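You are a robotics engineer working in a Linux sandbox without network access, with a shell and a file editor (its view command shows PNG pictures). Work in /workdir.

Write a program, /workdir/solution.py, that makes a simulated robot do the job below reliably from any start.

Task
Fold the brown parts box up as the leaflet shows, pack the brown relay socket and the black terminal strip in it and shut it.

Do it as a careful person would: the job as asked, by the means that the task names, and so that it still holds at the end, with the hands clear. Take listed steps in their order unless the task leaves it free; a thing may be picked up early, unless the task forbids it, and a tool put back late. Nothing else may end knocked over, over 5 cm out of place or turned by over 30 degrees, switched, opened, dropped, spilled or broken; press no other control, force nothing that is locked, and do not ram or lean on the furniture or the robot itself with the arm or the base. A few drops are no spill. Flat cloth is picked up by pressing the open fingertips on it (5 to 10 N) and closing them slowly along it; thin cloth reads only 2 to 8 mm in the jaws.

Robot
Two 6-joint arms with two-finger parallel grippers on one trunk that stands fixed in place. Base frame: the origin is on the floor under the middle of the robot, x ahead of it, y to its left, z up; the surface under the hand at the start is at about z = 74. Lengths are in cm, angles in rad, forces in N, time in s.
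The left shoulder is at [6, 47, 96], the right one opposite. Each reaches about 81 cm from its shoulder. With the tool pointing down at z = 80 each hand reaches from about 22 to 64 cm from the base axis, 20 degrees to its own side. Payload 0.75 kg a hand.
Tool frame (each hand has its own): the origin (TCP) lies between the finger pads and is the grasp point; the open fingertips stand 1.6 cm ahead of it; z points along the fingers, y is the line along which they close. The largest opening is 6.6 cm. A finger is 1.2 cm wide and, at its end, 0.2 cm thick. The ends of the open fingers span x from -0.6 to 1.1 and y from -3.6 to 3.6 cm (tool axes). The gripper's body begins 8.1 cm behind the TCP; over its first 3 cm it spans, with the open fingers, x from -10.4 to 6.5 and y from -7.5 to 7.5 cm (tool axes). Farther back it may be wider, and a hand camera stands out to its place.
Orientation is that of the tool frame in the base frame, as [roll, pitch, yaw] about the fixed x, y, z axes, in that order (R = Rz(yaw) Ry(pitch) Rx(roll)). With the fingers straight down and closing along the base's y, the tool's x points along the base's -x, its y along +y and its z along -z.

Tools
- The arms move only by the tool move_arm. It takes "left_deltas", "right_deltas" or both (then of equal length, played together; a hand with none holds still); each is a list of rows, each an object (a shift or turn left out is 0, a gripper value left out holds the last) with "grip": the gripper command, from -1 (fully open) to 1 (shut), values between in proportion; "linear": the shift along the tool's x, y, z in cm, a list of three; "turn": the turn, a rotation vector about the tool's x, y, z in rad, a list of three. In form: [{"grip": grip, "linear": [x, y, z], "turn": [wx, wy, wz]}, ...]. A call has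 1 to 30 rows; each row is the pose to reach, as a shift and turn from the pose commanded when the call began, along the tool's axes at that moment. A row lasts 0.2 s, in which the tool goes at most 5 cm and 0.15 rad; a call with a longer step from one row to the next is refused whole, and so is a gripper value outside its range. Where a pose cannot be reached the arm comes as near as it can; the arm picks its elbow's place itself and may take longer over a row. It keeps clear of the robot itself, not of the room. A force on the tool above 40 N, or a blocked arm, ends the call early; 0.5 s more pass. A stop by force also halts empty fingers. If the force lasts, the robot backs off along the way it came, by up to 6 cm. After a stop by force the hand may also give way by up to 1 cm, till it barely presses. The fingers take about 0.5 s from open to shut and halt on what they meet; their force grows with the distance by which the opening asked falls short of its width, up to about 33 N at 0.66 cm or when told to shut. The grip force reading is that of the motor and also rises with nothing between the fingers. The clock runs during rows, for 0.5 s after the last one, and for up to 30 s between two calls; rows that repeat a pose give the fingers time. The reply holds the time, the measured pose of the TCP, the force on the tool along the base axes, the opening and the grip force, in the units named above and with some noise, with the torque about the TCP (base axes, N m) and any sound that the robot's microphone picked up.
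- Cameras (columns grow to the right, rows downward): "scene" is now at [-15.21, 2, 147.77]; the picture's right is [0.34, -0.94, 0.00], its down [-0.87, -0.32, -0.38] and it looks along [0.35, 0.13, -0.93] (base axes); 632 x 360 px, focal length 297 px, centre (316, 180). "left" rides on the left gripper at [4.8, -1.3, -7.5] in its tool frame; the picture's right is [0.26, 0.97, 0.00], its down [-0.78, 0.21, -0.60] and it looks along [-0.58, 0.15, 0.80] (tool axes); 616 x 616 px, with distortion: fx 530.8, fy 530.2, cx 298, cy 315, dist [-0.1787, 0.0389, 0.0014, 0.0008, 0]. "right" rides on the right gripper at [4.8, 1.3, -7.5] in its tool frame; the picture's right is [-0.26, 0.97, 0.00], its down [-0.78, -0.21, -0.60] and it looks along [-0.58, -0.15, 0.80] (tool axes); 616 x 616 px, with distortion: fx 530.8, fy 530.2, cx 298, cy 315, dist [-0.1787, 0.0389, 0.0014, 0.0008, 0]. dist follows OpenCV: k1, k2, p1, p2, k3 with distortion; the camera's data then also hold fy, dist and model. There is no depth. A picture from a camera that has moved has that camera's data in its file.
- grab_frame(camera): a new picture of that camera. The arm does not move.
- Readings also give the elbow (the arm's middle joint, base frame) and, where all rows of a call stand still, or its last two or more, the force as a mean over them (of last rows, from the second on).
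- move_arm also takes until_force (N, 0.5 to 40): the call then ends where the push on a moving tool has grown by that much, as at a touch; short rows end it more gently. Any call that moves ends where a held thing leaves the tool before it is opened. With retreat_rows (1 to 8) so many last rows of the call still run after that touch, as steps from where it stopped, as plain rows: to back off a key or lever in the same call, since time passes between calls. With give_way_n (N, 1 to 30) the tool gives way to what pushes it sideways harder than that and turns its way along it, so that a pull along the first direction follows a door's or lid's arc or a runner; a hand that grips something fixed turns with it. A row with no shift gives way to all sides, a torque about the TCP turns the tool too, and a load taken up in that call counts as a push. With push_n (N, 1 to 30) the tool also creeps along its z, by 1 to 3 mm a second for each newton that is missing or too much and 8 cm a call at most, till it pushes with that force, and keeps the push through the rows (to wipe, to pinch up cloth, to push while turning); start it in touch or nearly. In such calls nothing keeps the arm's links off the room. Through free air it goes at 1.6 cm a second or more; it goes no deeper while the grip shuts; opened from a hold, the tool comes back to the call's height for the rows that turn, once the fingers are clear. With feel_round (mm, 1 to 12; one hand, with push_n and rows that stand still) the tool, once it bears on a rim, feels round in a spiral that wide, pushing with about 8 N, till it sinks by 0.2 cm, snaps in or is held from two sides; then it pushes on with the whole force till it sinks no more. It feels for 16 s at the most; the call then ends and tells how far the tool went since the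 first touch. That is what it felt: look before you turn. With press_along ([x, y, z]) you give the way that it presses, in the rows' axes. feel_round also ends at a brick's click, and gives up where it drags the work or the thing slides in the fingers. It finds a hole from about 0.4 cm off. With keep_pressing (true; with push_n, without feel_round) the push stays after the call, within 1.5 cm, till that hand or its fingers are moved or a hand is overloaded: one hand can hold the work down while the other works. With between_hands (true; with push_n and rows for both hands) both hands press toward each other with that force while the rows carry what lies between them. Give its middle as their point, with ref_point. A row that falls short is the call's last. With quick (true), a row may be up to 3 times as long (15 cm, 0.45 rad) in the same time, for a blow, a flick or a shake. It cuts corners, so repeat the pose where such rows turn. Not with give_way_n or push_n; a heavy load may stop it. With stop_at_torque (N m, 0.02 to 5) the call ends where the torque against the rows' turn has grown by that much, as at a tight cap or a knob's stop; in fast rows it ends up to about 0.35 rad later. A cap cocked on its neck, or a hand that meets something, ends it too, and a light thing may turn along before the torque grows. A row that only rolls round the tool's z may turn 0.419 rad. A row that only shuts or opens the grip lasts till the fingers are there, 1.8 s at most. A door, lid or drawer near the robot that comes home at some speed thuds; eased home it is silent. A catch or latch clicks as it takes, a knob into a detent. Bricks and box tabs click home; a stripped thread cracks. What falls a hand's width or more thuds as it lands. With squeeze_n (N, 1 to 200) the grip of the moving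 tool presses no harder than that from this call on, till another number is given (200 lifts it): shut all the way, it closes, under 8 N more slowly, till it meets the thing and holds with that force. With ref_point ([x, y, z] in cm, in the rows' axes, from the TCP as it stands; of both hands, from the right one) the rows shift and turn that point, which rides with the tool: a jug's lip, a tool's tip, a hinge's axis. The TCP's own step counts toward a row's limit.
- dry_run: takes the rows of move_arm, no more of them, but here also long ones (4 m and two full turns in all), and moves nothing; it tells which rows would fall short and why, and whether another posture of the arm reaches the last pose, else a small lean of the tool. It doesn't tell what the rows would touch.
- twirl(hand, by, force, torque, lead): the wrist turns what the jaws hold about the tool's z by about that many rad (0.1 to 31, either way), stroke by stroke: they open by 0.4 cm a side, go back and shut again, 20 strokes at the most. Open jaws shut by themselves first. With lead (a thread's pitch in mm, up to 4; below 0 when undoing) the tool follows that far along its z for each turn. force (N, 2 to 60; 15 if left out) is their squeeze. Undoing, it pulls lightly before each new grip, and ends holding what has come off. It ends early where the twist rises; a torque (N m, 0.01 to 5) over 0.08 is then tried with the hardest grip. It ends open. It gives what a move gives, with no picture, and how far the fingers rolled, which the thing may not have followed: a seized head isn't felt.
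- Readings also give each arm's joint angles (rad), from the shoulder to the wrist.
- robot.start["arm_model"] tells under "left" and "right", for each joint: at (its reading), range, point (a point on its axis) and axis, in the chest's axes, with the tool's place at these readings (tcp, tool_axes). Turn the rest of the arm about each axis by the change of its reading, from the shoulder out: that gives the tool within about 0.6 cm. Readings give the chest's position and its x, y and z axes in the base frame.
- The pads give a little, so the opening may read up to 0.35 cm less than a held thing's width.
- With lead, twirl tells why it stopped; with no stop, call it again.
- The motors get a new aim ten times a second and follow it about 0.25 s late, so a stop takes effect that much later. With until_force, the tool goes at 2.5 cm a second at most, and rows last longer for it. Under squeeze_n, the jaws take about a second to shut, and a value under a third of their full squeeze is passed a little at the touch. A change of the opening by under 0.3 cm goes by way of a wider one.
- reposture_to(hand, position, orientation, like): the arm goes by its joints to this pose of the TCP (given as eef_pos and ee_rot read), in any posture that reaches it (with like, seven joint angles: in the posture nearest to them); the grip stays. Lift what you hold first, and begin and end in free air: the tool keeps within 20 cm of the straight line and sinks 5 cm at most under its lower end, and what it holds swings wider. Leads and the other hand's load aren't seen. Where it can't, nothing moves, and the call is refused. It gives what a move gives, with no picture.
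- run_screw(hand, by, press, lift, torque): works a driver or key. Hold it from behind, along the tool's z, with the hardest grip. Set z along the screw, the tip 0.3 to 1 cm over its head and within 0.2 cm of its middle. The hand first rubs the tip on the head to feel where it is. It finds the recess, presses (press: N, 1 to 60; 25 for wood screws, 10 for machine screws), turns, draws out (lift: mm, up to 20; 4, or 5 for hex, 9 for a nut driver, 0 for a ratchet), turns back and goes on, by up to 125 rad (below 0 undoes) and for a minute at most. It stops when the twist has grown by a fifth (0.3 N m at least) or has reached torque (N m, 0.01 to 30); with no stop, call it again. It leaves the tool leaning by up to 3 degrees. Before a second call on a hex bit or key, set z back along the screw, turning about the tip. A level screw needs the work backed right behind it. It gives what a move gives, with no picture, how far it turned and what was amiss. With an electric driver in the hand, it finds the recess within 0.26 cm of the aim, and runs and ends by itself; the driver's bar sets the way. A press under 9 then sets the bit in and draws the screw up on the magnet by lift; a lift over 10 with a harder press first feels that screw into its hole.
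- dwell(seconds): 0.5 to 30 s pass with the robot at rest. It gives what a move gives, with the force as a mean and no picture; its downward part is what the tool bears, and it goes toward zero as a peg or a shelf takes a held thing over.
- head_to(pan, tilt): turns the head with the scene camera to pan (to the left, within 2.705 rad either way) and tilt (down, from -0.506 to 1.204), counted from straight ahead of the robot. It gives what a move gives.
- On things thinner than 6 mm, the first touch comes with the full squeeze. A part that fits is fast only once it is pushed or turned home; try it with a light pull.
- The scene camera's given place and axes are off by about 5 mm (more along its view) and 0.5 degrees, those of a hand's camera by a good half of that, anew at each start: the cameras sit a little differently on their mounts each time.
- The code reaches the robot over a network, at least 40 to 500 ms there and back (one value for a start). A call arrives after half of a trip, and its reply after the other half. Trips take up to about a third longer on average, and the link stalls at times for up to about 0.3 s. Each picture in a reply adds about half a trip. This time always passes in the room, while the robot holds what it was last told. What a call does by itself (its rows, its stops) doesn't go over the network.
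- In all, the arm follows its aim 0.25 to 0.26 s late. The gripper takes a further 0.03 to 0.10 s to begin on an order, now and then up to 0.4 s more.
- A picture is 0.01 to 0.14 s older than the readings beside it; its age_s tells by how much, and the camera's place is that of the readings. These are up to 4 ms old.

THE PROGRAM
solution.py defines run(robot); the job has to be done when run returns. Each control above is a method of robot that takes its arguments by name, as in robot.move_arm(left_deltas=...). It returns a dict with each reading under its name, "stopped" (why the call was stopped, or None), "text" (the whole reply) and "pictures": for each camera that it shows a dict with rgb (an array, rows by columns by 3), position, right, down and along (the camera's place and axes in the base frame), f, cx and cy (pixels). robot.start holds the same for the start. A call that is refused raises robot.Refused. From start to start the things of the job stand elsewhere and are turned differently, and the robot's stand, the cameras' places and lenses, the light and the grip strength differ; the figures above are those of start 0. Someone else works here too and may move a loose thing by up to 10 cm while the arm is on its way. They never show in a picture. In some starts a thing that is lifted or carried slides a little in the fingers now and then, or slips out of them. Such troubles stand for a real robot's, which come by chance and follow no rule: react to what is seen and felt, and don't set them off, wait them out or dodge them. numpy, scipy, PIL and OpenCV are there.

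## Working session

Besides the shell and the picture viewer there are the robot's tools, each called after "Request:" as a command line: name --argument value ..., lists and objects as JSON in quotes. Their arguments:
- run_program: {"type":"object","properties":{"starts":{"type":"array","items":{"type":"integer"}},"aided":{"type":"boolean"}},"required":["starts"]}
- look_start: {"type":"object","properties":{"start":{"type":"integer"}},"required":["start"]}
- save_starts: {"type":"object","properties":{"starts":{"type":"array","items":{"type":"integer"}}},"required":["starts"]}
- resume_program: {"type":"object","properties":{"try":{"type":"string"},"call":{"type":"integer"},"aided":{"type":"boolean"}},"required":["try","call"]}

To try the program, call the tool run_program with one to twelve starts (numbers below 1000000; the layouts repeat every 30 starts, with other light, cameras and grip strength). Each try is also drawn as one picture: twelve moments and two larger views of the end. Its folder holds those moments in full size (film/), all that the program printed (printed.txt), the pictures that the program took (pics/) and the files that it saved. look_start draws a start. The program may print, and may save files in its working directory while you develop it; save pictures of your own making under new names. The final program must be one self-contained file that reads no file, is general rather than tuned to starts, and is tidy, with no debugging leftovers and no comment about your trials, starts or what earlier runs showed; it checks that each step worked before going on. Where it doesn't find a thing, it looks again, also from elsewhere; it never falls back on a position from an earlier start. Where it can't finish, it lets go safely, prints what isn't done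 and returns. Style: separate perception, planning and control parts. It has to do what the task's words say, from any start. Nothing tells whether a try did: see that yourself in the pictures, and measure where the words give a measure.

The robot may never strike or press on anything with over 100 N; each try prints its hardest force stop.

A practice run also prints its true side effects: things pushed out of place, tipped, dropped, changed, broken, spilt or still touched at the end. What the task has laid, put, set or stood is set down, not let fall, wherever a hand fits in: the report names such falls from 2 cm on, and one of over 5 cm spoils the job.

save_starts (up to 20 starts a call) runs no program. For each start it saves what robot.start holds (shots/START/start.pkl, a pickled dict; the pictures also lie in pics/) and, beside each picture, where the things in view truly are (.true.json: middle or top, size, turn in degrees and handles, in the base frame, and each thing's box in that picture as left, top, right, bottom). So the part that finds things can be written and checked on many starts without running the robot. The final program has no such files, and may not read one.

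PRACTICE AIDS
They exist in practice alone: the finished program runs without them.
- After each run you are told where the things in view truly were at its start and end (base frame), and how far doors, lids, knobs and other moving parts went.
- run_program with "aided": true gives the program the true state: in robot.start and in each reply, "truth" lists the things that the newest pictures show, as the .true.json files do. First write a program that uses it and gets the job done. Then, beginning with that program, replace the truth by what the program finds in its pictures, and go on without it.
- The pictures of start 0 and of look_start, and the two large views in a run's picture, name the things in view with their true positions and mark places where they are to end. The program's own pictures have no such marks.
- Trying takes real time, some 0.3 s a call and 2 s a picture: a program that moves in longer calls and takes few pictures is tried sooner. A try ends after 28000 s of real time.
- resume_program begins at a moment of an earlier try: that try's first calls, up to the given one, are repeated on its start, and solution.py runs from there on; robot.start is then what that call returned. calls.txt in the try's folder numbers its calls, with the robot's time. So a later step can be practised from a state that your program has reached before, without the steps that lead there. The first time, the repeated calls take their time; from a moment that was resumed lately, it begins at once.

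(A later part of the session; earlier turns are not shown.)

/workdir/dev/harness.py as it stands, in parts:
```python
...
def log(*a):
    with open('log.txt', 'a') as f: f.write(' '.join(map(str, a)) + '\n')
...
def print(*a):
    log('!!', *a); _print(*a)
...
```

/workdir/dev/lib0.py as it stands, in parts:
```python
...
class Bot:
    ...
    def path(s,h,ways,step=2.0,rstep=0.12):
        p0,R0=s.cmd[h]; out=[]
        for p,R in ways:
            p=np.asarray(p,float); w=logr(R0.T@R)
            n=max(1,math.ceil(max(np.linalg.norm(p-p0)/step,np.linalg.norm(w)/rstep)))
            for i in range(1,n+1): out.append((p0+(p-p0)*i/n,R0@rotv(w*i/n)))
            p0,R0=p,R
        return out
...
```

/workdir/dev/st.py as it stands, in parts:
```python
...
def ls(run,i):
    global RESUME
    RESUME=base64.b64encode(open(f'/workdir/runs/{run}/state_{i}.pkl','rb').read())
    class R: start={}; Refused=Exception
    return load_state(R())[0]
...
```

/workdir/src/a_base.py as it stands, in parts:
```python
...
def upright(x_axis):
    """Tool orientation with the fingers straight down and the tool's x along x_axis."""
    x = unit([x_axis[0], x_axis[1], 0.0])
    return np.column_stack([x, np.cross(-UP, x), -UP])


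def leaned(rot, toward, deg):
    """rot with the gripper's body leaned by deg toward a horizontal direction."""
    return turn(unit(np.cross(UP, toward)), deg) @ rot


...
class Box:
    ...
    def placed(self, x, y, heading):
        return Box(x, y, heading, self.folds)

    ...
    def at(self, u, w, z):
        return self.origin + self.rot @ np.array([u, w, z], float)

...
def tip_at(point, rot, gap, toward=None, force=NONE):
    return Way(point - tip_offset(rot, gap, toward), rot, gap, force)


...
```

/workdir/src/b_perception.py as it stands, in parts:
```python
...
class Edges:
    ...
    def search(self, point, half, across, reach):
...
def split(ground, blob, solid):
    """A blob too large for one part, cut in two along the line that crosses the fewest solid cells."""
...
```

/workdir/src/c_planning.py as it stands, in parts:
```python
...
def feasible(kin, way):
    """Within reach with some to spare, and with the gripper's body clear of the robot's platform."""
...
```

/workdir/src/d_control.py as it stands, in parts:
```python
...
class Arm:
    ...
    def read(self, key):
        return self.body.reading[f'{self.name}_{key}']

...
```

```bash
cd /workdir; ls -la runs/070_start126 runs/066_start36 runs/067_start100; cat runs/070_start126/printed.txt; tail -40 runs/070_start126/calls.txt | cut -c1-300; cat dev/st.py dev/mc.py dev/mk.py dev/harness.py
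```

```text
runs/067_start100:
total 1212
drwxr-xr-x   2 agent agent    4096 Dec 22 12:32 .
drwxr-xr-x 227 agent agent   12288 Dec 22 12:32 ..
-rw-r--r--   1 agent agent    7617 Jan  1  1970 calls.txt
-rw-r--r--   1 agent agent 1120466 Jan  1  1970 film.png
-rw-r--r--   1 agent agent      36 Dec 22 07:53 printed.txt
-rw-r--r--   1 agent agent   88797 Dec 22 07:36 solution.py

runs/070_start126:
total 1188
drwxr-xr-x   2 agent agent    4096 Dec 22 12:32 .
drwxr-xr-x 227 agent agent   12288 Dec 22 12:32 ..
-rw-r--r--   1 agent agent    8933 Jan  1  1970 calls.txt
-rw-r--r--   1 agent agent 1091098 Jan  1  1970 film.png
-rw-r--r--   1 agent agent     294 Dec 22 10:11 printed.txt
-rw-r--r--   1 agent agent   88915 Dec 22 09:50 solution.py
raising a side: it has sprung flat again
packing a part: it is out of reach
packing a part: it is out of reach
packing a part: it is out of reach
packing a part: it is out of reach
packing a part: it is out of reach
packing a part: it is out of reach
Not done: packing a part, shutting the lid
385 863.1 s move_arm
386 866.1 s move_arm
387 866.4 s grab_frame
388 868.6 s move_arm
389 868.9 s grab_frame
390 869.6 s grab_frame
391 873.7 s move_arm
392 874.1 s grab_frame
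393 875.7 s move_arm
394 876.7 s move_arm
395 877.9 s move_arm
396 879.9 s move_arm
397 882.8 s move_arm
398 883.1 s grab_frame
399 885.3 s move_arm
400 885.6 s grab_frame
401 886.4 s grab_frame
402 890.4 s move_arm
403 890.8 s grab_frame
404 892.4 s move_arm
405 893.5 s move_arm
406 894.6 s move_arm
407 896.6 s move_arm
408 899.5 s move_arm
409 899.8 s grab_frame
410 901.9 s move_arm
411 902.2 s grab_frame
412 902.9 s grab_frame
413 907.1 s move_arm
414 907.5 s grab_frame
415 909.1 s move_arm
416 910.2 s move_arm
417 911.2 s move_arm
418 913.1 s move_arm
419 916.0 s move_arm
420 916.4 s grab_frame
421 918.2 s move_arm
422 919.2 s move_arm
423 920.3 s move_arm
424 921.3 s move_arm
# load a saved job state offline:  from st import *; job=ls('051_start9',5)
import pickle,base64,io,sys,glob,json,os
import numpy as np
_src=''.join(open(f).read() for f in sorted(glob.glob('/workdir/src/*.py')))+open('/workdir/dev/harness.py').read()
exec(_src,globals()); print=_print
def ls(run,i):
    global RESUME
    RESUME=base64.b64encode(open(f'/workdir/runs/{run}/state_{i}.pkl','rb').read())
    class R: start={}; Refused=Exception
    return load_state(R())[0]
def records(run):
    out=[]
    with open(f'/workdir/runs/{run}/log.pkl','rb') as f:
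        while True:
            try: out.append(pickle.load(f))
            except EOFError: return out
def picture(run,n,cam):
    from PIL import Image
    f=glob.glob(f'/workdir/runs/{run}/pics/*{n:03d}_{cam}.png')[0]; j=json.load(open(f[:-4]+'.json')); return j,np.array(Image.open(f).convert('RGB'))
def view_of(run,rec,job):
    "rebuild the View of a 'look' record"
    from PIL import Image
    fs=sorted(glob.glob(f'/workdir/runs/{run}/pics/*_{rec["cam"]}.png'),key=lambda x:int(os.path.basename(x).split('_')[0]))
    ns=[r['n'] for r in records(run) if r['kind']=='look' and r['cam']==rec['cam']]; f=fs[1+ns.index(rec['n'])]
    pic=json.load(open(f[:-4]+'.json')); pic['rgb']=np.array(Image.open(f).convert('RGB'))
    e=Eyes(); e.errors=rec['errors']; e.gains=rec['gains']
    if rec['cam']=='scene': return e.view('scene',pic)
    return e.view(rec['cam'],pic,getattr(job,rec['cam']).nominal,rec['joints'],rec['gap'])
def montage(ims,n=3,tags=None):
    ims=[np.ascontiguousarray(np.clip(i,0,255).astype(np.uint8)) for i in ims]
    for im,t in zip(ims,tags or []): cv2.putText(im,str(t),(4,16),0,0.5,(255,0,0),1)
    while len(ims)%n: ims.append(ims[0]*0)
    cv2.imwrite('/workdir/tmp/s.png',np.vstack([np.hstack(ims[i:i+n]) for i in range(0,len(ims),n)])[...,::-1])
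def pic_of(run,n):
    "picture taken by grab_frame call n"
    from PIL import Image
    grabs=[int(l.split()[0]) for l in open(f'/workdir/runs/{run}/calls.txt') if l.strip().endswith('grab_frame')]
    fs=sorted([f for f in glob.glob(f'/workdir/runs/{run}/pics/*.png') if not os.path.basename(f).startswith('000_')],key=lambda x:int(os.path.basename(x).split('_')[0]))
    assert len(fs)==len(grabs),(len(fs),len(grabs)); f=fs[grabs.index(n)]
    pic=json.load(open(f[:-4]+'.json')); pic['rgb']=np.array(Image.open(f).convert('RGB')); return pic
def crop(run,n,point,hw=(45,60),k=5):
    pic=pic_of(run,n); c=View('scene',pic,np.ones(3,np.float32)).project(np.array([point],float))[0].astype(int)
    im=(255*(pic['rgb']/255.)**0.6)[c[1]-hw[0]:c[1]+hw[0],c[0]-hw[1]:c[0]+hw[1]]
    return cv2.resize(im,None,fx=k,fy=k,interpolation=cv2.INTER_CUBIC)
# reach margins: run each step from saved states with the box at the rim of the zone that bring() accepts
import sys; sys.path.insert(0,'/workdir/dev')
import st; from st import *
import collections
os.chdir('/workdir/tmp/dry'); G=vars(st); G['FAKE']=True; G['log']=lambda *a:None; G['keep']=lambda i:None
share=float(sys.argv[1]); steps=eval(sys.argv[2]); rng=np.random.default_rng(0)
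class Ideal:
    class Refused(Exception): pass
    n=t=0
    def __init__(s,job): s.job=job
    def reply(s):
        r=dict(s.job.body.reading,text='click',stopped=None)
        for a in (s.job.left,s.job.right):
            p,R,_=a.nominal.forward(a.q); r[a.name+'_eef_pos']=list(p); r[a.name+'_ee_rot']=list(Rotation.from_matrix(R).as_euler('xyz')); r[a.name+'_joint angles']=list(np.insert(a.q,2,0))
            r[a.name+'_wrist_force']=[0,0,20]; r[a.name+'_finger_gap']=max(a.way.gap,{'prise':5.5,'pack':4.6}.get(where().split('<')[0],0))
        return r
    def move_arm(s,**k): return s.reply()
    reposture_to=dwell=move_arm
Job.look=lambda s,c:None; G['is_there']=lambda *a:True
TOL={2:1,3:1,4:1,5:1,7:1.3,9:1.5,10:1.5,11:1.5,14:1.5}
for i in steps:
    res=collections.Counter(); bad=[]
    for d in sorted(glob.glob('/workdir/runs/066_start*')):
        for k in range(int(sys.argv[3])):
            job=ls(os.path.basename(d),i); job.body.robot=Ideal(job); P=job.places
            place={2:P.side[FAR],3:P.side[NEAR],4:P.side[NEAR],5:P.side[FAR],7:P.roll}.get(i,P.lid)
            a=rng.uniform(0,360); t=0.99*TOL[i]*share; dx,dy,dh=t*cos(a),t*sin(a),3*t*rng.choice([-1,1])
            job.box=job.box.placed(place[0]+dx,place[1]+dy,90+dh)
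            try: job.steps()[i][1](0); res['ok']+=1
            except Trouble as e:
                res[str(e)]+=1
                if 'reach' in str(e): bad.append(f'({dx:.1f},{dy:.1f},{dh:.0f})')
    print(i,dict(res),*bad[:8],flush=True)
# build solution.py: mk.py [final] [last=N] [resume=RUN:step] [extra.py]
import sys,glob,base64,pickle
A=sys.argv[1:]; fs=sorted(glob.glob('/workdir/src/*.py'))+([] if 'final' in A else ['/workdir/dev/harness.py'])+[a for a in A if a.endswith('.py')]
s=''.join(open(f).read() for f in fs)
for a in A:
    if a.startswith('last='): s+=f'\nLAST={a[5:]}\n'
    if a.startswith('resume='):
        run,stage=a[7:].split(':'); d=glob.glob(f'/workdir/runs/{run}*')[0]; raw=open(f'{d}/state_{stage}.pkl','rb').read()
        s+=f'\nRESUME={base64.b64encode(raw)!r}\n'; print('resume',d.split('/')[-1],'call',pickle.loads(raw)[2])
open('/workdir/solution.py','w').write(s); compile(s,'solution.py','exec')


# ---------------- development harness (not part of the final program) ----------------
import pickle, base64, io, sys
np.set_printoptions(precision=2, suppress=True, linewidth=200)
FAKE = False; RESUME = None; LAST = 99; LOG = []; QUIET = True
TN = {'right side': ('side', 1), 'left side': ('side', -1), 'right front ear': ('ear', 1, 1), 'left front ear': ('ear', -1, 1),
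      'right back ear': ('ear', 1, -1), 'left back ear': ('ear', -1, -1), 'front wall': 'front', 'wall top': 'top', 'inner wall': 'inner',
      'back wall': 'back', 'lid': 'lid', 'right lid wing': ('wing', 1), 'left lid wing': ('wing', -1), 'lid flap': 'flap'}
def short(k):
    return k[:2] if isinstance(k, str) else k[0][0] + 'NF'[k[1] < 0] + ('fb'[k[2] < 0] if len(k) > 2 else '')
def log(*a):
    with open('log.txt', 'a') as f: f.write(' '.join(map(str, a)) + '\n')
_print = print
def print(*a):
    log('!!', *a); _print(*a)
def where():
    f = sys._getframe(); names = []
    while f:
        if f.f_code.co_name in vars(Job) and f.f_code.co_name not in ('work', 'look', 'observe', '__init__') and isinstance(f.f_locals.get('self'), Job): names.append(f'{f.f_code.co_name}')
        f = f.f_back
    return '<'.join(names[:2])
class Spy:
    def __init__(s, robot):
        s.r = robot; s.start = robot.start; s.n = 0; s.T = {}; s.Refused = robot.Refused; s.t = 0; s.take(robot.start); s.fresh = {}
    def take(s, r):
        t = r.get('truth'); t = t['things'] if isinstance(t, dict) else t or []
        s.fresh = {x['name']: x for x in t}; s.T.update(s.fresh)
    def __getattr__(s, name):
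        f = getattr(s.r, name)
        def call(**kw):
            try: r = f(**kw)
            except s.Refused as e: log('REFUSED', name, e); raise
            s.n += 1; s.t = r.get('t', s.t)
            if name == 'grab_frame': s.take(r)
            else:
                s.last = r
                extra = [l for l in r['text'].split('\n') if l and not l.startswith(('t:', 'left_', 'right_', 'chest', 'head', 'truth')) and 'joints allow' not in l]
                extra = [l for l in extra if 'stops so far' not in l or 'stopped' in l]
                if extra and name in ('move_arm', 'reposture_to') or 'heard' in r['text']: log(f'  >>[{s.n}]', where(), ' | '.join(extra)[:250])
            return r
        return call
    def true_box(s):
        if 'brown parts box' not in s.T: return None
        t = s.T['brown parts box']; b = Box(t['centre'][0], t['centre'][1], wrap(t['yaw'] - 90))
        for n, x in s.T.items():
            if n[16:] in TN: b.folds[TN[n[16:]]] = x['now']
        return b
def state(b): return (b.x, b.y, b.heading, b.folds) if b else None
def tell(job, tag, keys=()):
    spy = job.body.robot; t = spy.true_box(); b = job.box
    if b is None: return
    if t is None: return log(f'#{spy.n} t{spy.t:.0f} {tag} ({b.x:.1f},{b.y:.1f},{b.heading:.0f})', ' '.join(f'{short(k)}={b.folds[k]:.0f}' for k in keys))
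    keys = list(dict.fromkeys([*keys, *[k for k in b.folds if abs(b.folds[k] - t.folds[k]) > 8]])); tilt = spy.T['brown parts box']['tilt']
    log(f'#{spy.n} t{spy.t:.0f} {tag} ({t.x:.1f}{b.x - t.x:+.2f},{t.y:.1f}{b.y - t.y:+.2f},{t.heading:.0f}{wrap(b.heading - t.heading):+.1f}' + (f',tilt{tilt}' if tilt else '') + ')',
        ' '.join(f'{short(k)}{t.folds[k]:.0f}{b.folds[k] - t.folds[k]:+.0f}' for k in keys))
_observe, _look, _play = Job.observe, Job.look, Body.play
def observe(self, *doubts, hand=None):
    if FAKE: return
    before = state(self.box)
    try: _observe(self, *doubts, hand=hand)
    finally:
        tell(self, where() + ('+' + hand.name[0] if hand else ''), [k for d in doubts for k in d])
        keep(dict(kind='observe', n=self.body.robot.n, where=where(), before=before, after=state(self.box), doubts=doubts, hand=hand and hand.name))
def keep(item):
    with open('log.pkl', 'ab') as f: pickle.dump(item, f)
def look(self, camera):
    v = _look(self, camera); spy = self.body.robot
    keep(dict(kind='look', n=spy.n, where=where(), cam=camera, joints=v.joints, gap=v.kin and getattr(self.body, camera).read('finger_gap'), errors=self.eyes.errors, gains=self.eyes.gains,
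              box=state(self.box), true=state(spy.true_box()), T={k: x for k, x in spy.T.items() if not k.startswith('brown parts box ')}))
    return v
def play(self, rows, **options):
    try: _play(self, rows, **options)
    finally:
        if not FAKE:
            for arm in rows:
                m = arm.measured()
                with open('moves.txt', 'a') as f: f.write(f"{self.robot.n} {where()} {arm.name[0]} tip{m.tip().round(1)} e{(m.pos - arm.way.pos).round(2)} r{np.degrees(log_rot(m.rot @ arm.way.rot.T)).round(1)} F{arm.read('wrist_force')} g{m.gap} f{arm.read('finger_force')}\n")
Job.observe, Job.look, Body.play = observe, look, play
_find = find_parts
def find_parts(view, *a):
    ps = _find(view, *a); T = JOB.body.robot.T; out = []
    for p in ps:
        k = min([k for k in T if 'socket' in k or 'strip' in k], key=lambda k: np.linalg.norm(p.foot[:2] - T[k]['centre'][:2]), default=None)
        d = p.foot[:2] - T[k]['centre'][:2] if k else np.array([99, 99])
        out.append(f"{k[6:9]}{d.round(1)}h{wrap(p.heading - T[k]['yaw'], 90):.0f}z{p.foot[2]:.0f}s{p.size.round(1)}" if np.linalg.norm(d) < 3 else f'?{p.foot.round(0)}')
    log(f'  parts#{JOB.body.robot.n}', view.camera, *out)
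    return ps
_there = is_there
def is_there(view, part):
    spots = np.reshape(np.meshgrid(*[np.linspace(-0.25, 0.25, 7) * size for size in part.size], [1.0]), (3, -1)).T
    rgb = view.colours(view.project(spots @ turn(UP, part.heading).T + part.foot)); rgb = rgb[rgb[:, 0] >= 0]
    log(f'  there#{JOB.body.robot.n}', len(rgb), np.mean((yellowness(rgb) < 0.11) & ~is_table(rgb)).round(2)); return _there(view, part)
def dump_state(job):
    class P(pickle.Pickler):
        def reducer_override(s, o):
            if isinstance(o, type) and globals().get(o.__name__) is o and o.__module__ == Box.__module__: return eval, (o.__name__,)
            return NotImplemented
    f = io.BytesIO(); P(f).dump(job); return f.getvalue()
def save_state(job, index, what):
    spy = job.body.robot; job.body.robot = None; rd = job.body.reading
    job.body.reading = {k: v for k, v in rd.items() if k not in ('pictures', 'truth')}
    st = dump_state(job); job.body.robot = spy; job.body.reading = rd
    if not FAKE: pickle.dump((st, index, spy.n, spy.T), open(f'state_{index}.pkl', 'wb'))
    log(f'== {index} {what} call {spy.n} t{spy.t:.0f}')
def load_state(robot):
    class U(pickle.Unpickler):
        def find_class(s, m, n):
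            return (lambda name: globals()[name]) if n == 'eval' else super().find_class(m, n)
    st, index, n, T = pickle.loads(base64.b64decode(RESUME))
    job = U(io.BytesIO(st)).load(); spy = Spy(robot); spy.T = T; spy.n = n; spy.last = job.body.reading; job.body.robot = spy
    return job, index
def run(robot):
    global JOB
    JOB, first = load_state(robot) if RESUME else (Job(Spy(robot)), 0)
    steps = JOB.steps()
    for index, step in list(enumerate(steps))[first:]:
        save_state(JOB, index, step[0])
        if index > LAST: return
        try: JOB.work(*step)
        except Trouble:
            JOB.withdraw(); print('Not done from', index, step[0]); return
        if index == 1 and not FAKE:
            for c, e in JOB.eyes.errors.items(): log('  ', c, e[:3], np.degrees(e[3:6]), np.degrees(e[6:]))
            tell(JOB, 'calibrated'); log('  ', vars(JOB.places))
    print('DONE')ls: cannot access 'runs/066_start36': No such file or directory
```

```bash
cd /workdir
cat src/d_control.py; sed -n 74,110p src/c_planning.py; ls runs | grep -E '_start(6|36)$'; ls runs/066* -d; ls shots | head -40; ls runs/063_start36
```

```text
# ======================================================================
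# Control
# ======================================================================

class Arm:
    """One arm. Its commands lead the wanted pose by the joints' sag and friction and by the wanted force."""

    STIFFNESS = np.array([85, 220, 220, 25, 55, 10]) * 100.0       # N cm / rad
    SAG = np.array([0, 2.5, 2.3, 10, 7.5, 0]) * 1e-3               # rad per N m of the arm's weight
    FRICTION = np.array([4.5, 4, 9.5, 2.5, 2.5, 6]) * 1e-3         # rad
    LOAD_FRICTION = np.array([0, 1.15, 0, 2, 1.2, 0]) * 1e-3       # rad per N m
    BLOCKED = 0.9                                                  # cm of lag that friction alone does not explain

    def __init__(self, body, name):
        self.body, self.name = body, name
        self.nominal = self.kin = Kinematics(body.reading['arm_model'][name])
        self.way = Way(NONE, np.eye(3), OPEN)
        self.q, self.command = None, None
        self.lead, self.trim = np.zeros(6), np.zeros(6)

    def read(self, key):
        return self.body.reading[f'{self.name}_{key}']

    def measured_joints(self):
        rot = Rotation.from_euler('xyz', self.read('ee_rot')).as_matrix()
        return self.nominal.inverse(np.array(self.read('eef_pos')), rot, np.array(self.read('joint angles'))[JOINTS])[0]

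    def measured(self):
        return Way(*self.kin.forward(self.measured_joints())[:2], self.read('finger_gap'))

    def sync(self):
        """Command the present pose outright, so that the rows that follow have a known origin; False if that was stopped."""
        self.q = self.measured_joints()
        self.way = self.measured().but(gap=self.way.gap)
        self.lead, self.trim = np.zeros(6), np.zeros(6)
        pos, rot, _ = self.nominal.forward(self.q - self.SAG * self.kin.weight(self.q))
        self.command = Way(pos, rot, self.way.gap)
        try:
            self.body.note(self.body.robot.reposture_to(
                hand=self.name, position=pos.tolist(), orientation=Rotation.from_matrix(rot).as_euler('xyz').tolist(),
                like=self.read('joint angles')))
            return not self.body.reading['stopped']
        except self.body.robot.Refused:
            self.command = Way(*self.nominal.forward(self.q)[:2], self.way.gap)
            return True

    def calibrate(self, offsets):
        self.kin = Kinematics(self.nominal.model, offsets)
        self.way = Way(*self.kin.forward(self.q)[:2], self.way.gap, self.way.force)

    def solve(self, rows):
        """Joint angles along rows, or None if one of them is out of reach."""
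        q, path = self.q, []
        for way in rows:
            q, reached = self.kin.inverse(way.pos, way.rot, q)
            if not reached:
                return None
            path.append(q)
        return path

    def dead_band(self, weight):
        return self.FRICTION + self.LOAD_FRICTION * np.abs(weight)

    def aim(self, way, q):
        """The pose to command so that the joints come to q and the fingertips exert the way's force."""
        weight = self.kin.weight(q)
        band = self.dead_band(weight)
        self.lead = np.clip(self.lead + 3 * (q - self.q), -band, band)
        self.trim = self.trim * np.exp(-np.abs(q - self.q) / 0.15)
        self.way, self.q = way, q
        jac = self.kin.forward(q)[2]
        torque = jac[:3].T @ way.force + jac[3:].T @ np.cross(1.6 * way.rot[:, 2], way.force)
        aim = q + self.lead + self.trim - self.SAG * weight + torque / self.STIFFNESS
        return Way(*self.nominal.forward(np.clip(aim, *self.kin.limits.T))[:2], way.gap)

    def deltas(self, aims):
        pos, rot = self.command.pos, self.command.rot
        self.command = aims[-1]
        return [{'grip': float(np.clip(1 - 2 * aim.gap / OPEN, -1, 1)), 'linear': (rot.T @ (aim.pos - pos)).tolist(),
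                 'turn': log_rot(rot.T @ aim.rot).tolist()} for aim in aims]

    def go(self, *ways, step=3.5, rest=0, **options):
        rows = interpolate(self.way, ways, step)
        self.body.play({self: rows + rows[-1:] * rest}, **options)

    def route(self, way):
        """Rows to a far pose, along a straight line in joint space."""
        goal = self.kin.posture(way.pos, way.rot)
        if goal is None:
            raise Trouble(f'the {self.name} hand cannot reach')
        fine = [self.kin.forward(q)[:2] for q in np.linspace(self.q, goal, 21)]
        pace = max(max(np.linalg.norm(b[0] - a[0]) / 3.8, np.linalg.norm(log_rot(a[1].T @ b[1])) / 0.135)
                   for a, b in zip(fine, fine[1:]))
        count = max(1, math.ceil(20 * max(pace, np.abs(goal - self.q).max() / 20 / 0.25)))
        return [Way(*self.kin.forward(q)[:2], way.gap) for q in np.linspace(self.q, goal, count + 1)[1:]]

    def travel(self, way, *then, step=3.5):
        self.body.play({self: self.route(way) + interpolate(way, then, step)})

    def lag(self):
        return np.linalg.norm(self.measured().pos - self.way.pos)

    def settle(self, tolerance=0.15):
        """Take out what the joints' friction has left of the way."""
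        for _ in range(3):
            if not tolerance < self.lag() < self.BLOCKED:
                return
            miss = self.q - self.measured_joints()
            miss[np.abs(miss) < 0.001] = 0
            edge = 0.8 * self.dead_band(self.kin.weight(self.q)) * np.sign(miss)
            stuck = (edge - self.lead) * miss > 0
            self.trim += np.where(stuck, 0.5, 1) * miss
            self.lead = np.where(stuck, edge, self.lead)
            self.go(self.way)

    def press(self, way, force, **options):
        """Come down on what lies at way and bear on it with that force."""
        touch = way.but(-0.15 * UP, force=NONE)
        self.go(touch, touch, way.but(force=-force * UP), step=0.5, rest=1, **options)
        for _ in range(8):
            height, borne = self.measured().pos[2] - self.way.pos[2], self.read('wrist_force')[2] > 0.3 * force
            if abs(height) > 0.15 or not borne:
                self.go(self.way.but(shift=(height if borne else min(height, -0.3)) * UP))
            if borne and height > -0.04 * force:
                return
        raise Trouble(f'the {self.name} hand found nothing to press on')

    def lift(self, by=9):
        """Come off what the hand bears on, if it does."""
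        if self.way.force.any():
            self.go(self.way.but(0.6 * UP, force=NONE), self.way.but(by * UP, force=NONE))


class Body:
    """The robot with both arms; plays rows and keeps the last readings."""

    def __init__(self, robot):
        self.robot, self.reading, self.clicks = robot, robot.start, 0
        self.left, self.right = Arm(self, 'left'), Arm(self, 'right')
        self.sync()

    def note(self, reply):
        self.reading = reply
        self.clicks += reply['text'].count('click')

    def sync(self):
        for _ in range(3):
            if all([self.left.sync(), self.right.sync()]):
                return

    def play(self, rows, patient=True, **options):
        """Play rows for one hand or both. They go on where card has left the jaws or, once, the other hand was jolted."""
        count = max(len(r) for r in rows.values())
        rows = {arm: r + r[-1:] * (count - len(r)) for arm, r in rows.items()}
        joints = {arm: arm.solve(r) for arm, r in rows.items()}
        for arm in rows:
            if joints[arm] is None:
                raise Trouble(f'the {arm.name} hand cannot reach')
        aims, source = {arm: [arm.command] for arm in rows}, []
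        for k in range(count):
            goal = {arm: arm.aim(rows[arm][k], joints[arm][k]) for arm in rows}
            steps = np.array([distance(aims[arm][-1], goal[arm]) for arm in rows]) / (4.9, 0.147)
            parts = max(1, math.ceil(steps.max()))
            source += [k] * parts
            for arm in rows:
                aims[arm] += between(aims[arm][-1], goal[arm], parts)
        for k in range(0, len(source), 30):
            deltas = {f'{arm.name}_deltas': arm.deltas(aims[arm][k + 1:k + 31]) for arm in rows}
            try:
                self.note(self.robot.move_arm(**deltas, **options))
                stopped, text = self.reading['stopped'], self.reading['text']
            except self.robot.Refused as refusal:
                stopped = text = str(refusal)
            if stopped or 'out of reach' in text:
                idle = {arm: arm.way for arm in (self.left, self.right) if arm not in rows}
                self.sync()
                for arm, way in idle.items():
                    arm.go(way)
                row = stopped and re.search(r'row (\d+)', stopped)
                jolt = row and patient and any(f'{arm.name} hand' in stopped for arm in idle)
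                if jolt or row and 'left the tool' in stopped:
                    done = source[min(len(source) - 1, k + int(row.group(1)))]
                    rest = {arm: interpolate(arm.way, r[done:], 3.8) for arm, r in rows.items()}
                    return self.play(rest, patient=patient and not jolt, **options)
                raise Trouble(f'a move ended early: {stopped or "out of reach"}')

    def both(self, left, right, step=3.5, **options):
        self.play({self.left: interpolate(self.left.way, left, step),
                   self.right: interpolate(self.right.way, right, step)}, **options)

    def travel(self, left, right):
        self.play({self.left: self.left.route(left), self.right: self.right.route(right)})

    def wait(self, seconds):
        self.note(self.robot.dwell(seconds=seconds))

def survey_ways(box, hand):
    """Viewpoints around the flat blank in postures varied enough to tell the joints' offsets apart."""
    U, W = box.U, box.W
    views = {'right': [(-14, 3, 28, -W - 0.4 * U, -U, 10), (-2, -9, 20, -U, -U, 0), (-4, 4, 24, -U, -U, 18), (0, 0, 36, -U, -U, 0),
                       (-20, -5, 24, W, U, 10), (-22, -6, 26, W, -U, 45), (-24, 2, 24, U, -U, 30), (0, 0, 33, U, -U, 30)],
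             'left': [(12, 2, 22, -W, U, 20), (2, 0, 30, U, U, 22), (12, 7, 19, U, U, 0), (8, 0, 33, U, U, 0),
                      (14, -5, 22, W, U, 18), (8, -4, 27, W, U, 45), (12, 0, 30, W - U, U, 25)]}[hand]
    return [viewpoint(hand, box.at(u, w, 0), distance, leaned(upright(x), toward, lean))
            for u, w, distance, x, toward, lean in views]


def overhead(box):
    return viewpoint('right', box.at(1, 0, 3), 31, leaned(upright(box.U), -box.U, 33))


def drag_ways(kins, box, goal):
    """A place as near to the goal as both hands can drag the flat blank, and where their fingertips start."""
    def options(hand, stop):
        for lean in (0, 20, 33):
            for u, w in DRAG_SPOTS[hand]:
                toward = unit((kins[hand].shoulder - box.at(u, w, 0)) * (1, 1, 0))
                yield [bearing(b, u, w, toward, lean, 1.0) for b in (box, stop)]

    for share in (1, 0.7, 0.4):
        stop = box.toward(goal, share)
        with suppress(Trouble):
            return stop, [first_feasible(kins[hand], options(hand, stop))[0] for hand in ('left', 'right')]
    raise Trouble('it is out of reach')


def drag_path(way, box, goal, count):
    """The rows of a hand that presses on the blank and takes it from its place to the goal."""
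    spot = (way.tip() - box.origin) @ box.rot
    tips = [box.toward(goal, share).at(*spot) for share in np.linspace(0, 1, count + 1)]
    pull = 0.45 * abs(way.force[2]) * min(1.0, np.linalg.norm(tips[-1] - tips[0]) / 0.5)
    rows = [way.but(b - tips[0], force=way.force + pull * unit(b - a + 1e-9)) for a, b in zip(tips, tips[1:])]
052_start6
054_start6
058_start6
061_start36
062_start36
063_start36
064_start36
065_start36
runs/066_start31
runs/066_start34
runs/066_start41
runs/066_start43
runs/066_start44
runs/066_start47
runs/066_start48
runs/066_start53
runs/066_start54
runs/066_start56
runs/066_start57
runs/066_start59
0
1
10
11
12
13
14
15
16
17
18
19
2
20
21
22
23
24
25
26
27
28
29
3
4
5
6
7
8
9
calls.txt
film.png
log.pkl
log.txt
moves.txt
printed.txt
solution.py
state_0.pkl
state_1.pkl
state_10.pkl
state_11.pkl
state_12.pkl
state_13.pkl
state_14.pkl
state_2.pkl
state_3.pkl
state_4.pkl
state_5.pkl
state_6.pkl
state_7.pkl
state_8.pkl
state_9.pkl
```

View /workdir/runs/070_start126/film.png

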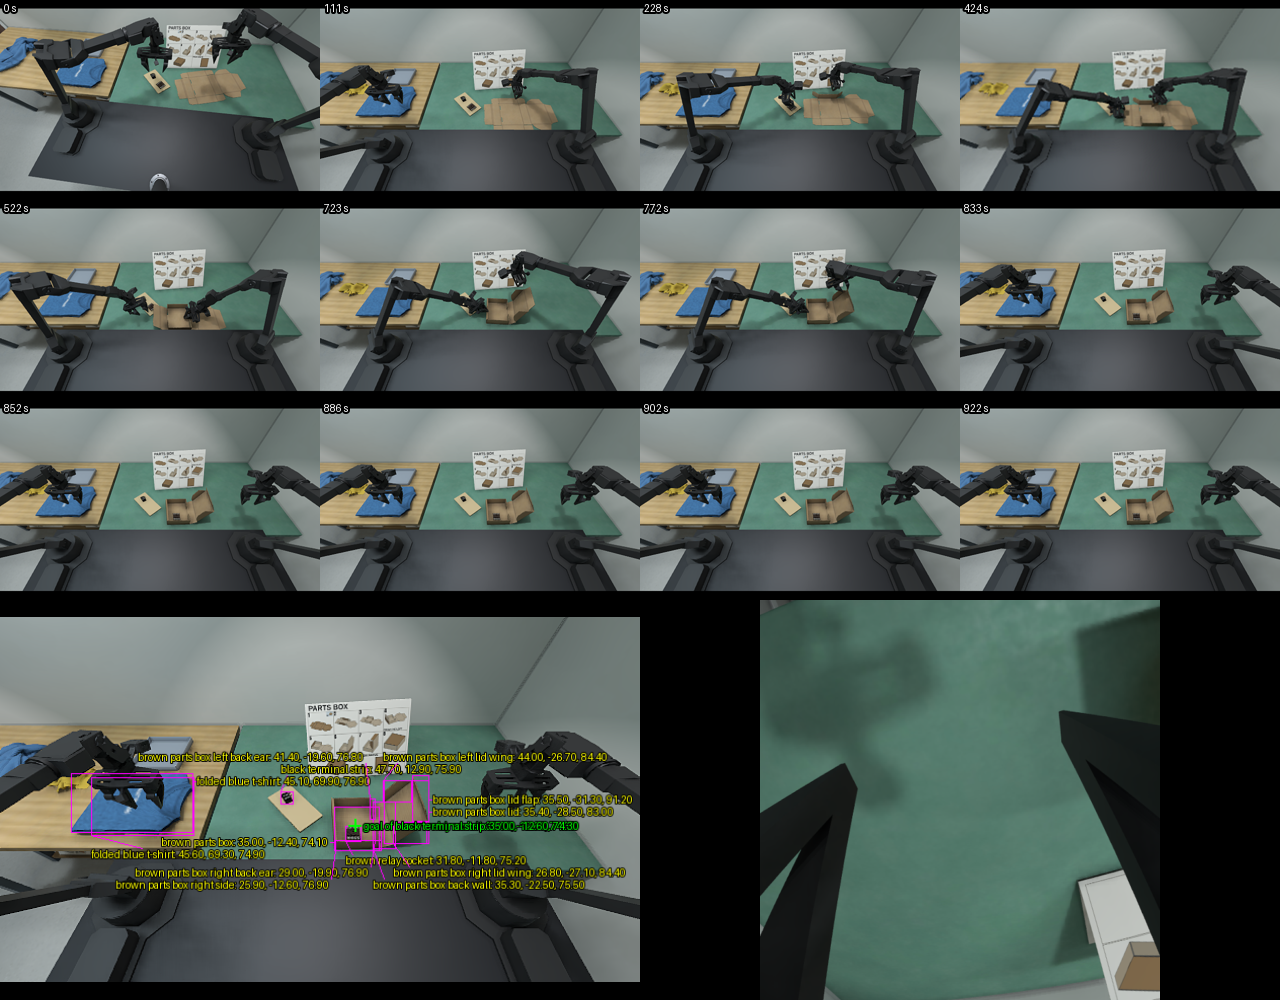

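```bash
cd /workdir; cat > tmp/p1.py <<'E'
import sys; sys.path.insert(0,'/workdir/dev')
from st import *
import re
for run in ['061_start36','062_start36','063_start36','066_start31']:
    job=ls(run,12); k=job.left.kin
    print(run,'shoulder',k.shoulder,'lid',np.round(job.places.lid,1),'box',round(job.box.x,1),round(job.box.y,1),round(job.box.heading,1))
    for kin,n in ((k,'cal'),(job.left.nominal,'nom')):
        b=job.box.placed(35.0,-12.4,91.5)
        for w in (3.4,-3.4):
            out=[]
            for u in (0.3,1.0):
                way=tip_at(b.at(u,w,1.1),leaned(upright(b.U),b.U,26),0)
                out.append((round(np.linalg.norm(way.pos-20*way.rot[:,2]-kin.shoulder),2),feasible(kin,way)))
            print('  ',n,w,out)
ys=[]
for d in sorted(glob.glob('/workdir/runs/0[56]*_start*/log.txt')):
    t=open(d).read(); m=re.search(r"'lid': \(35.5, (?:np.float64\()?(-[\d.]+)",t)
    if m: ys.append((round(float(m.group(1)),1),int(d.split('start')[1].split('/')[0])%30))
print(sorted(set(ys))[:20])
E
python3 tmp/p1.py; grep -n "class Surroundings" -A45 src/b_perception.py
```

```text
061_start36 shoulder [ 6. 47. 96.] lid [ 35.5 -12.5] box 35.8 -12.4 89.6
   cal 3.4 [(np.float64(56.05), np.True_), (np.float64(55.42), np.True_)]
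   cal -3.4 [(np.float64(59.28), False), (np.float64(58.69), np.True_)]
   nom 3.4 [(np.float64(56.05), np.True_), (np.float64(55.42), np.True_)]
   nom -3.4 [(np.float64(59.28), False), (np.float64(58.69), np.True_)]
062_start36 shoulder [ 6. 47. 96.] lid [ 35.5 -12.5] box 35.8 -12.3 89.3
   cal 3.4 [(np.float64(56.05), np.True_), (np.float64(55.42), np.True_)]
   cal -3.4 [(np.float64(59.28), False), (np.float64(58.69), np.True_)]
   nom 3.4 [(np.float64(56.05), np.True_), (np.float64(55.42), np.True_)]
   nom -3.4 [(np.float64(59.28), False), (np.float64(58.69), np.True_)]
063_start36 shoulder [ 6. 47. 96.] lid [ 35.5 -12.5] box 35.9 -12.3 90.1
   cal 3.4 [(np.float64(56.05), np.True_), (np.float64(55.42), np.True_)]
   cal -3.4 [(np.float64(59.28), False), (np.float64(58.69), np.True_)]
   nom 3.4 [(np.float64(56.05), np.True_), (np.float64(55.42), np.True_)]
   nom -3.4 [(np.float64(59.28), False), (np.float64(58.69), np.True_)]
066_start31 shoulder [ 6. 47. 96.] lid [ 35.5 -10. ] box 35.9 -9.7 90.2
   cal 3.4 [(np.float64(56.05), np.True_), (np.float64(55.42), np.True_)]
   cal -3.4 [(np.float64(59.28), False), (np.float64(58.69), np.True_)]
   nom 3.4 [(np.float64(56.05), np.True_), (np.float64(55.42), np.True_)]
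   nom -3.4 [(np.float64(59.28), False), (np.float64(58.69), np.True_)]
[(-12.5, 6), (-10.0, 0), (-10.0, 1), (-10.0, 2), (-10.0, 3), (-10.0, 4), (-10.0, 5), (-10.0, 7), (-10.0, 8), (-10.0, 9), (-10.0, 10), (-10.0, 11), (-10.0, 12), (-10.0, 13), (-10.0, 14), (-10.0, 15), (-10.0, 16), (-10.0, 17), (-10.0, 18), (-10.0, 19)]
313:class Surroundings:
314-    """The order board and the table's near edge, from a view of the head with the arms out of the way."""
315-
316-    def __init__(self, view, box):
317-        table = Map(view, (45, -5), 50, 2, TABLE + 0.5)
318-        pale = np.uint8((warmth(table.rgb) > 0.06) & (table.rgb[..., 1] > 60))
319-        pale[table.spread(table.cover(box.corners()), 1) > 0] = 0
320-        pale = cv2.morphologyEx(pale, cv2.MORPH_OPEN, np.ones((3, 3), np.uint8)) > 0
321-        self.board = np.column_stack([table.x[pale], table.y[pale]])
322-        green = is_table(table.rgb) & (table.rgb[..., 1] > 0.55 * np.median(table.rgb[is_table(table.rgb), 1]))
323-        starts = table.x[np.argmax(green, axis=0), 0]
324-        free = ~table.cover(box.corners())[np.argmax(green, axis=0) - 2, np.arange(len(starts))].astype(bool)
325-        lanes = free & green.any(axis=0) & (np.abs(table.y[0] + 22) < 32)
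326-        self.edge = float(np.median(starts[lanes]))
327-
328-    def room(self, low, high):
329-        """The y up to which the table is free between two values of x."""
330-        x, y = self.board.T
331-        return float(y[(x > low) & (x < high) & (y > -10)].min(initial=np.inf))
332-
333-
334-def split(ground, blob, solid):
335-    """A blob too large for one part, cut in two along the line that crosses the fewest solid cells."""
336-    if blob.sum() < 34 * ground.scale ** 2:
337-        return [blob]
338-    cuts = []
339-    for angle in range(0, 180, 10):
340-        along = ground.x * cos(angle) + ground.y * sin(angle)
341-        cuts += [(np.sum(np.abs(along[blob & solid] - at) < 0.3), along > at)
342-                 for at in np.percentile(along[blob], np.arange(28, 73, 2))]
343-    crossed, beyond = min(cuts, key=lambda cut: cut[0])
344-    return [blob & beyond, blob & ~beyond] if crossed < 0.6 * 3.6 * ground.scale ** 2 else [blob]
345-
346-
347-def find_parts(view, centre, half, scale):
348-    """The colourless things of a part's size that stand free on the table, the board or the card."""
349-    height = 1.4
350-    ground = Map(view, centre, half, scale, TABLE + 1 + height / 2)
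351-    colour = cv2.GaussianBlur(np.ptp(ground.rgb, axis=2), (0, 0), 0.1 * scale)
352-    seen = ground.spread(np.uint8(ground.rgb[..., 0] >= 0), -0.2) > 0
353-    plain = (colour < 0.6 * ground.close(colour, 3.5)) & (yellowness(ground.rgb) < 0.11) & ~is_table(ground.rgb) & seen
354-    count, labels = cv2.connectedComponents(ground.spread(ground.spread(ground.close(np.uint8(plain), 0.4), -0.6), 0.6))
355-    blobs = [labels == label for label in range(1, count) if 4.5 < np.sum(labels == label) / scale ** 2 < 70]
356-    taken = ground.spread(np.uint8(sum(blobs, np.zeros(labels.shape))), 0.4) > 0
357-    light = np.log(ground.rgb[..., 1] + 30)
358-    slope = cv2.Sobel(light, cv2.CV_32F, 0, 1) + 1j * cv2.Sobel(light, cv2.CV_32F, 1, 0)
```

Request:
save_starts --starts '[126]'

```text
shots/126: start.pkl, pics/000_scene.true.json, pics/000_right.true.json, pics/000_left.true.json
```

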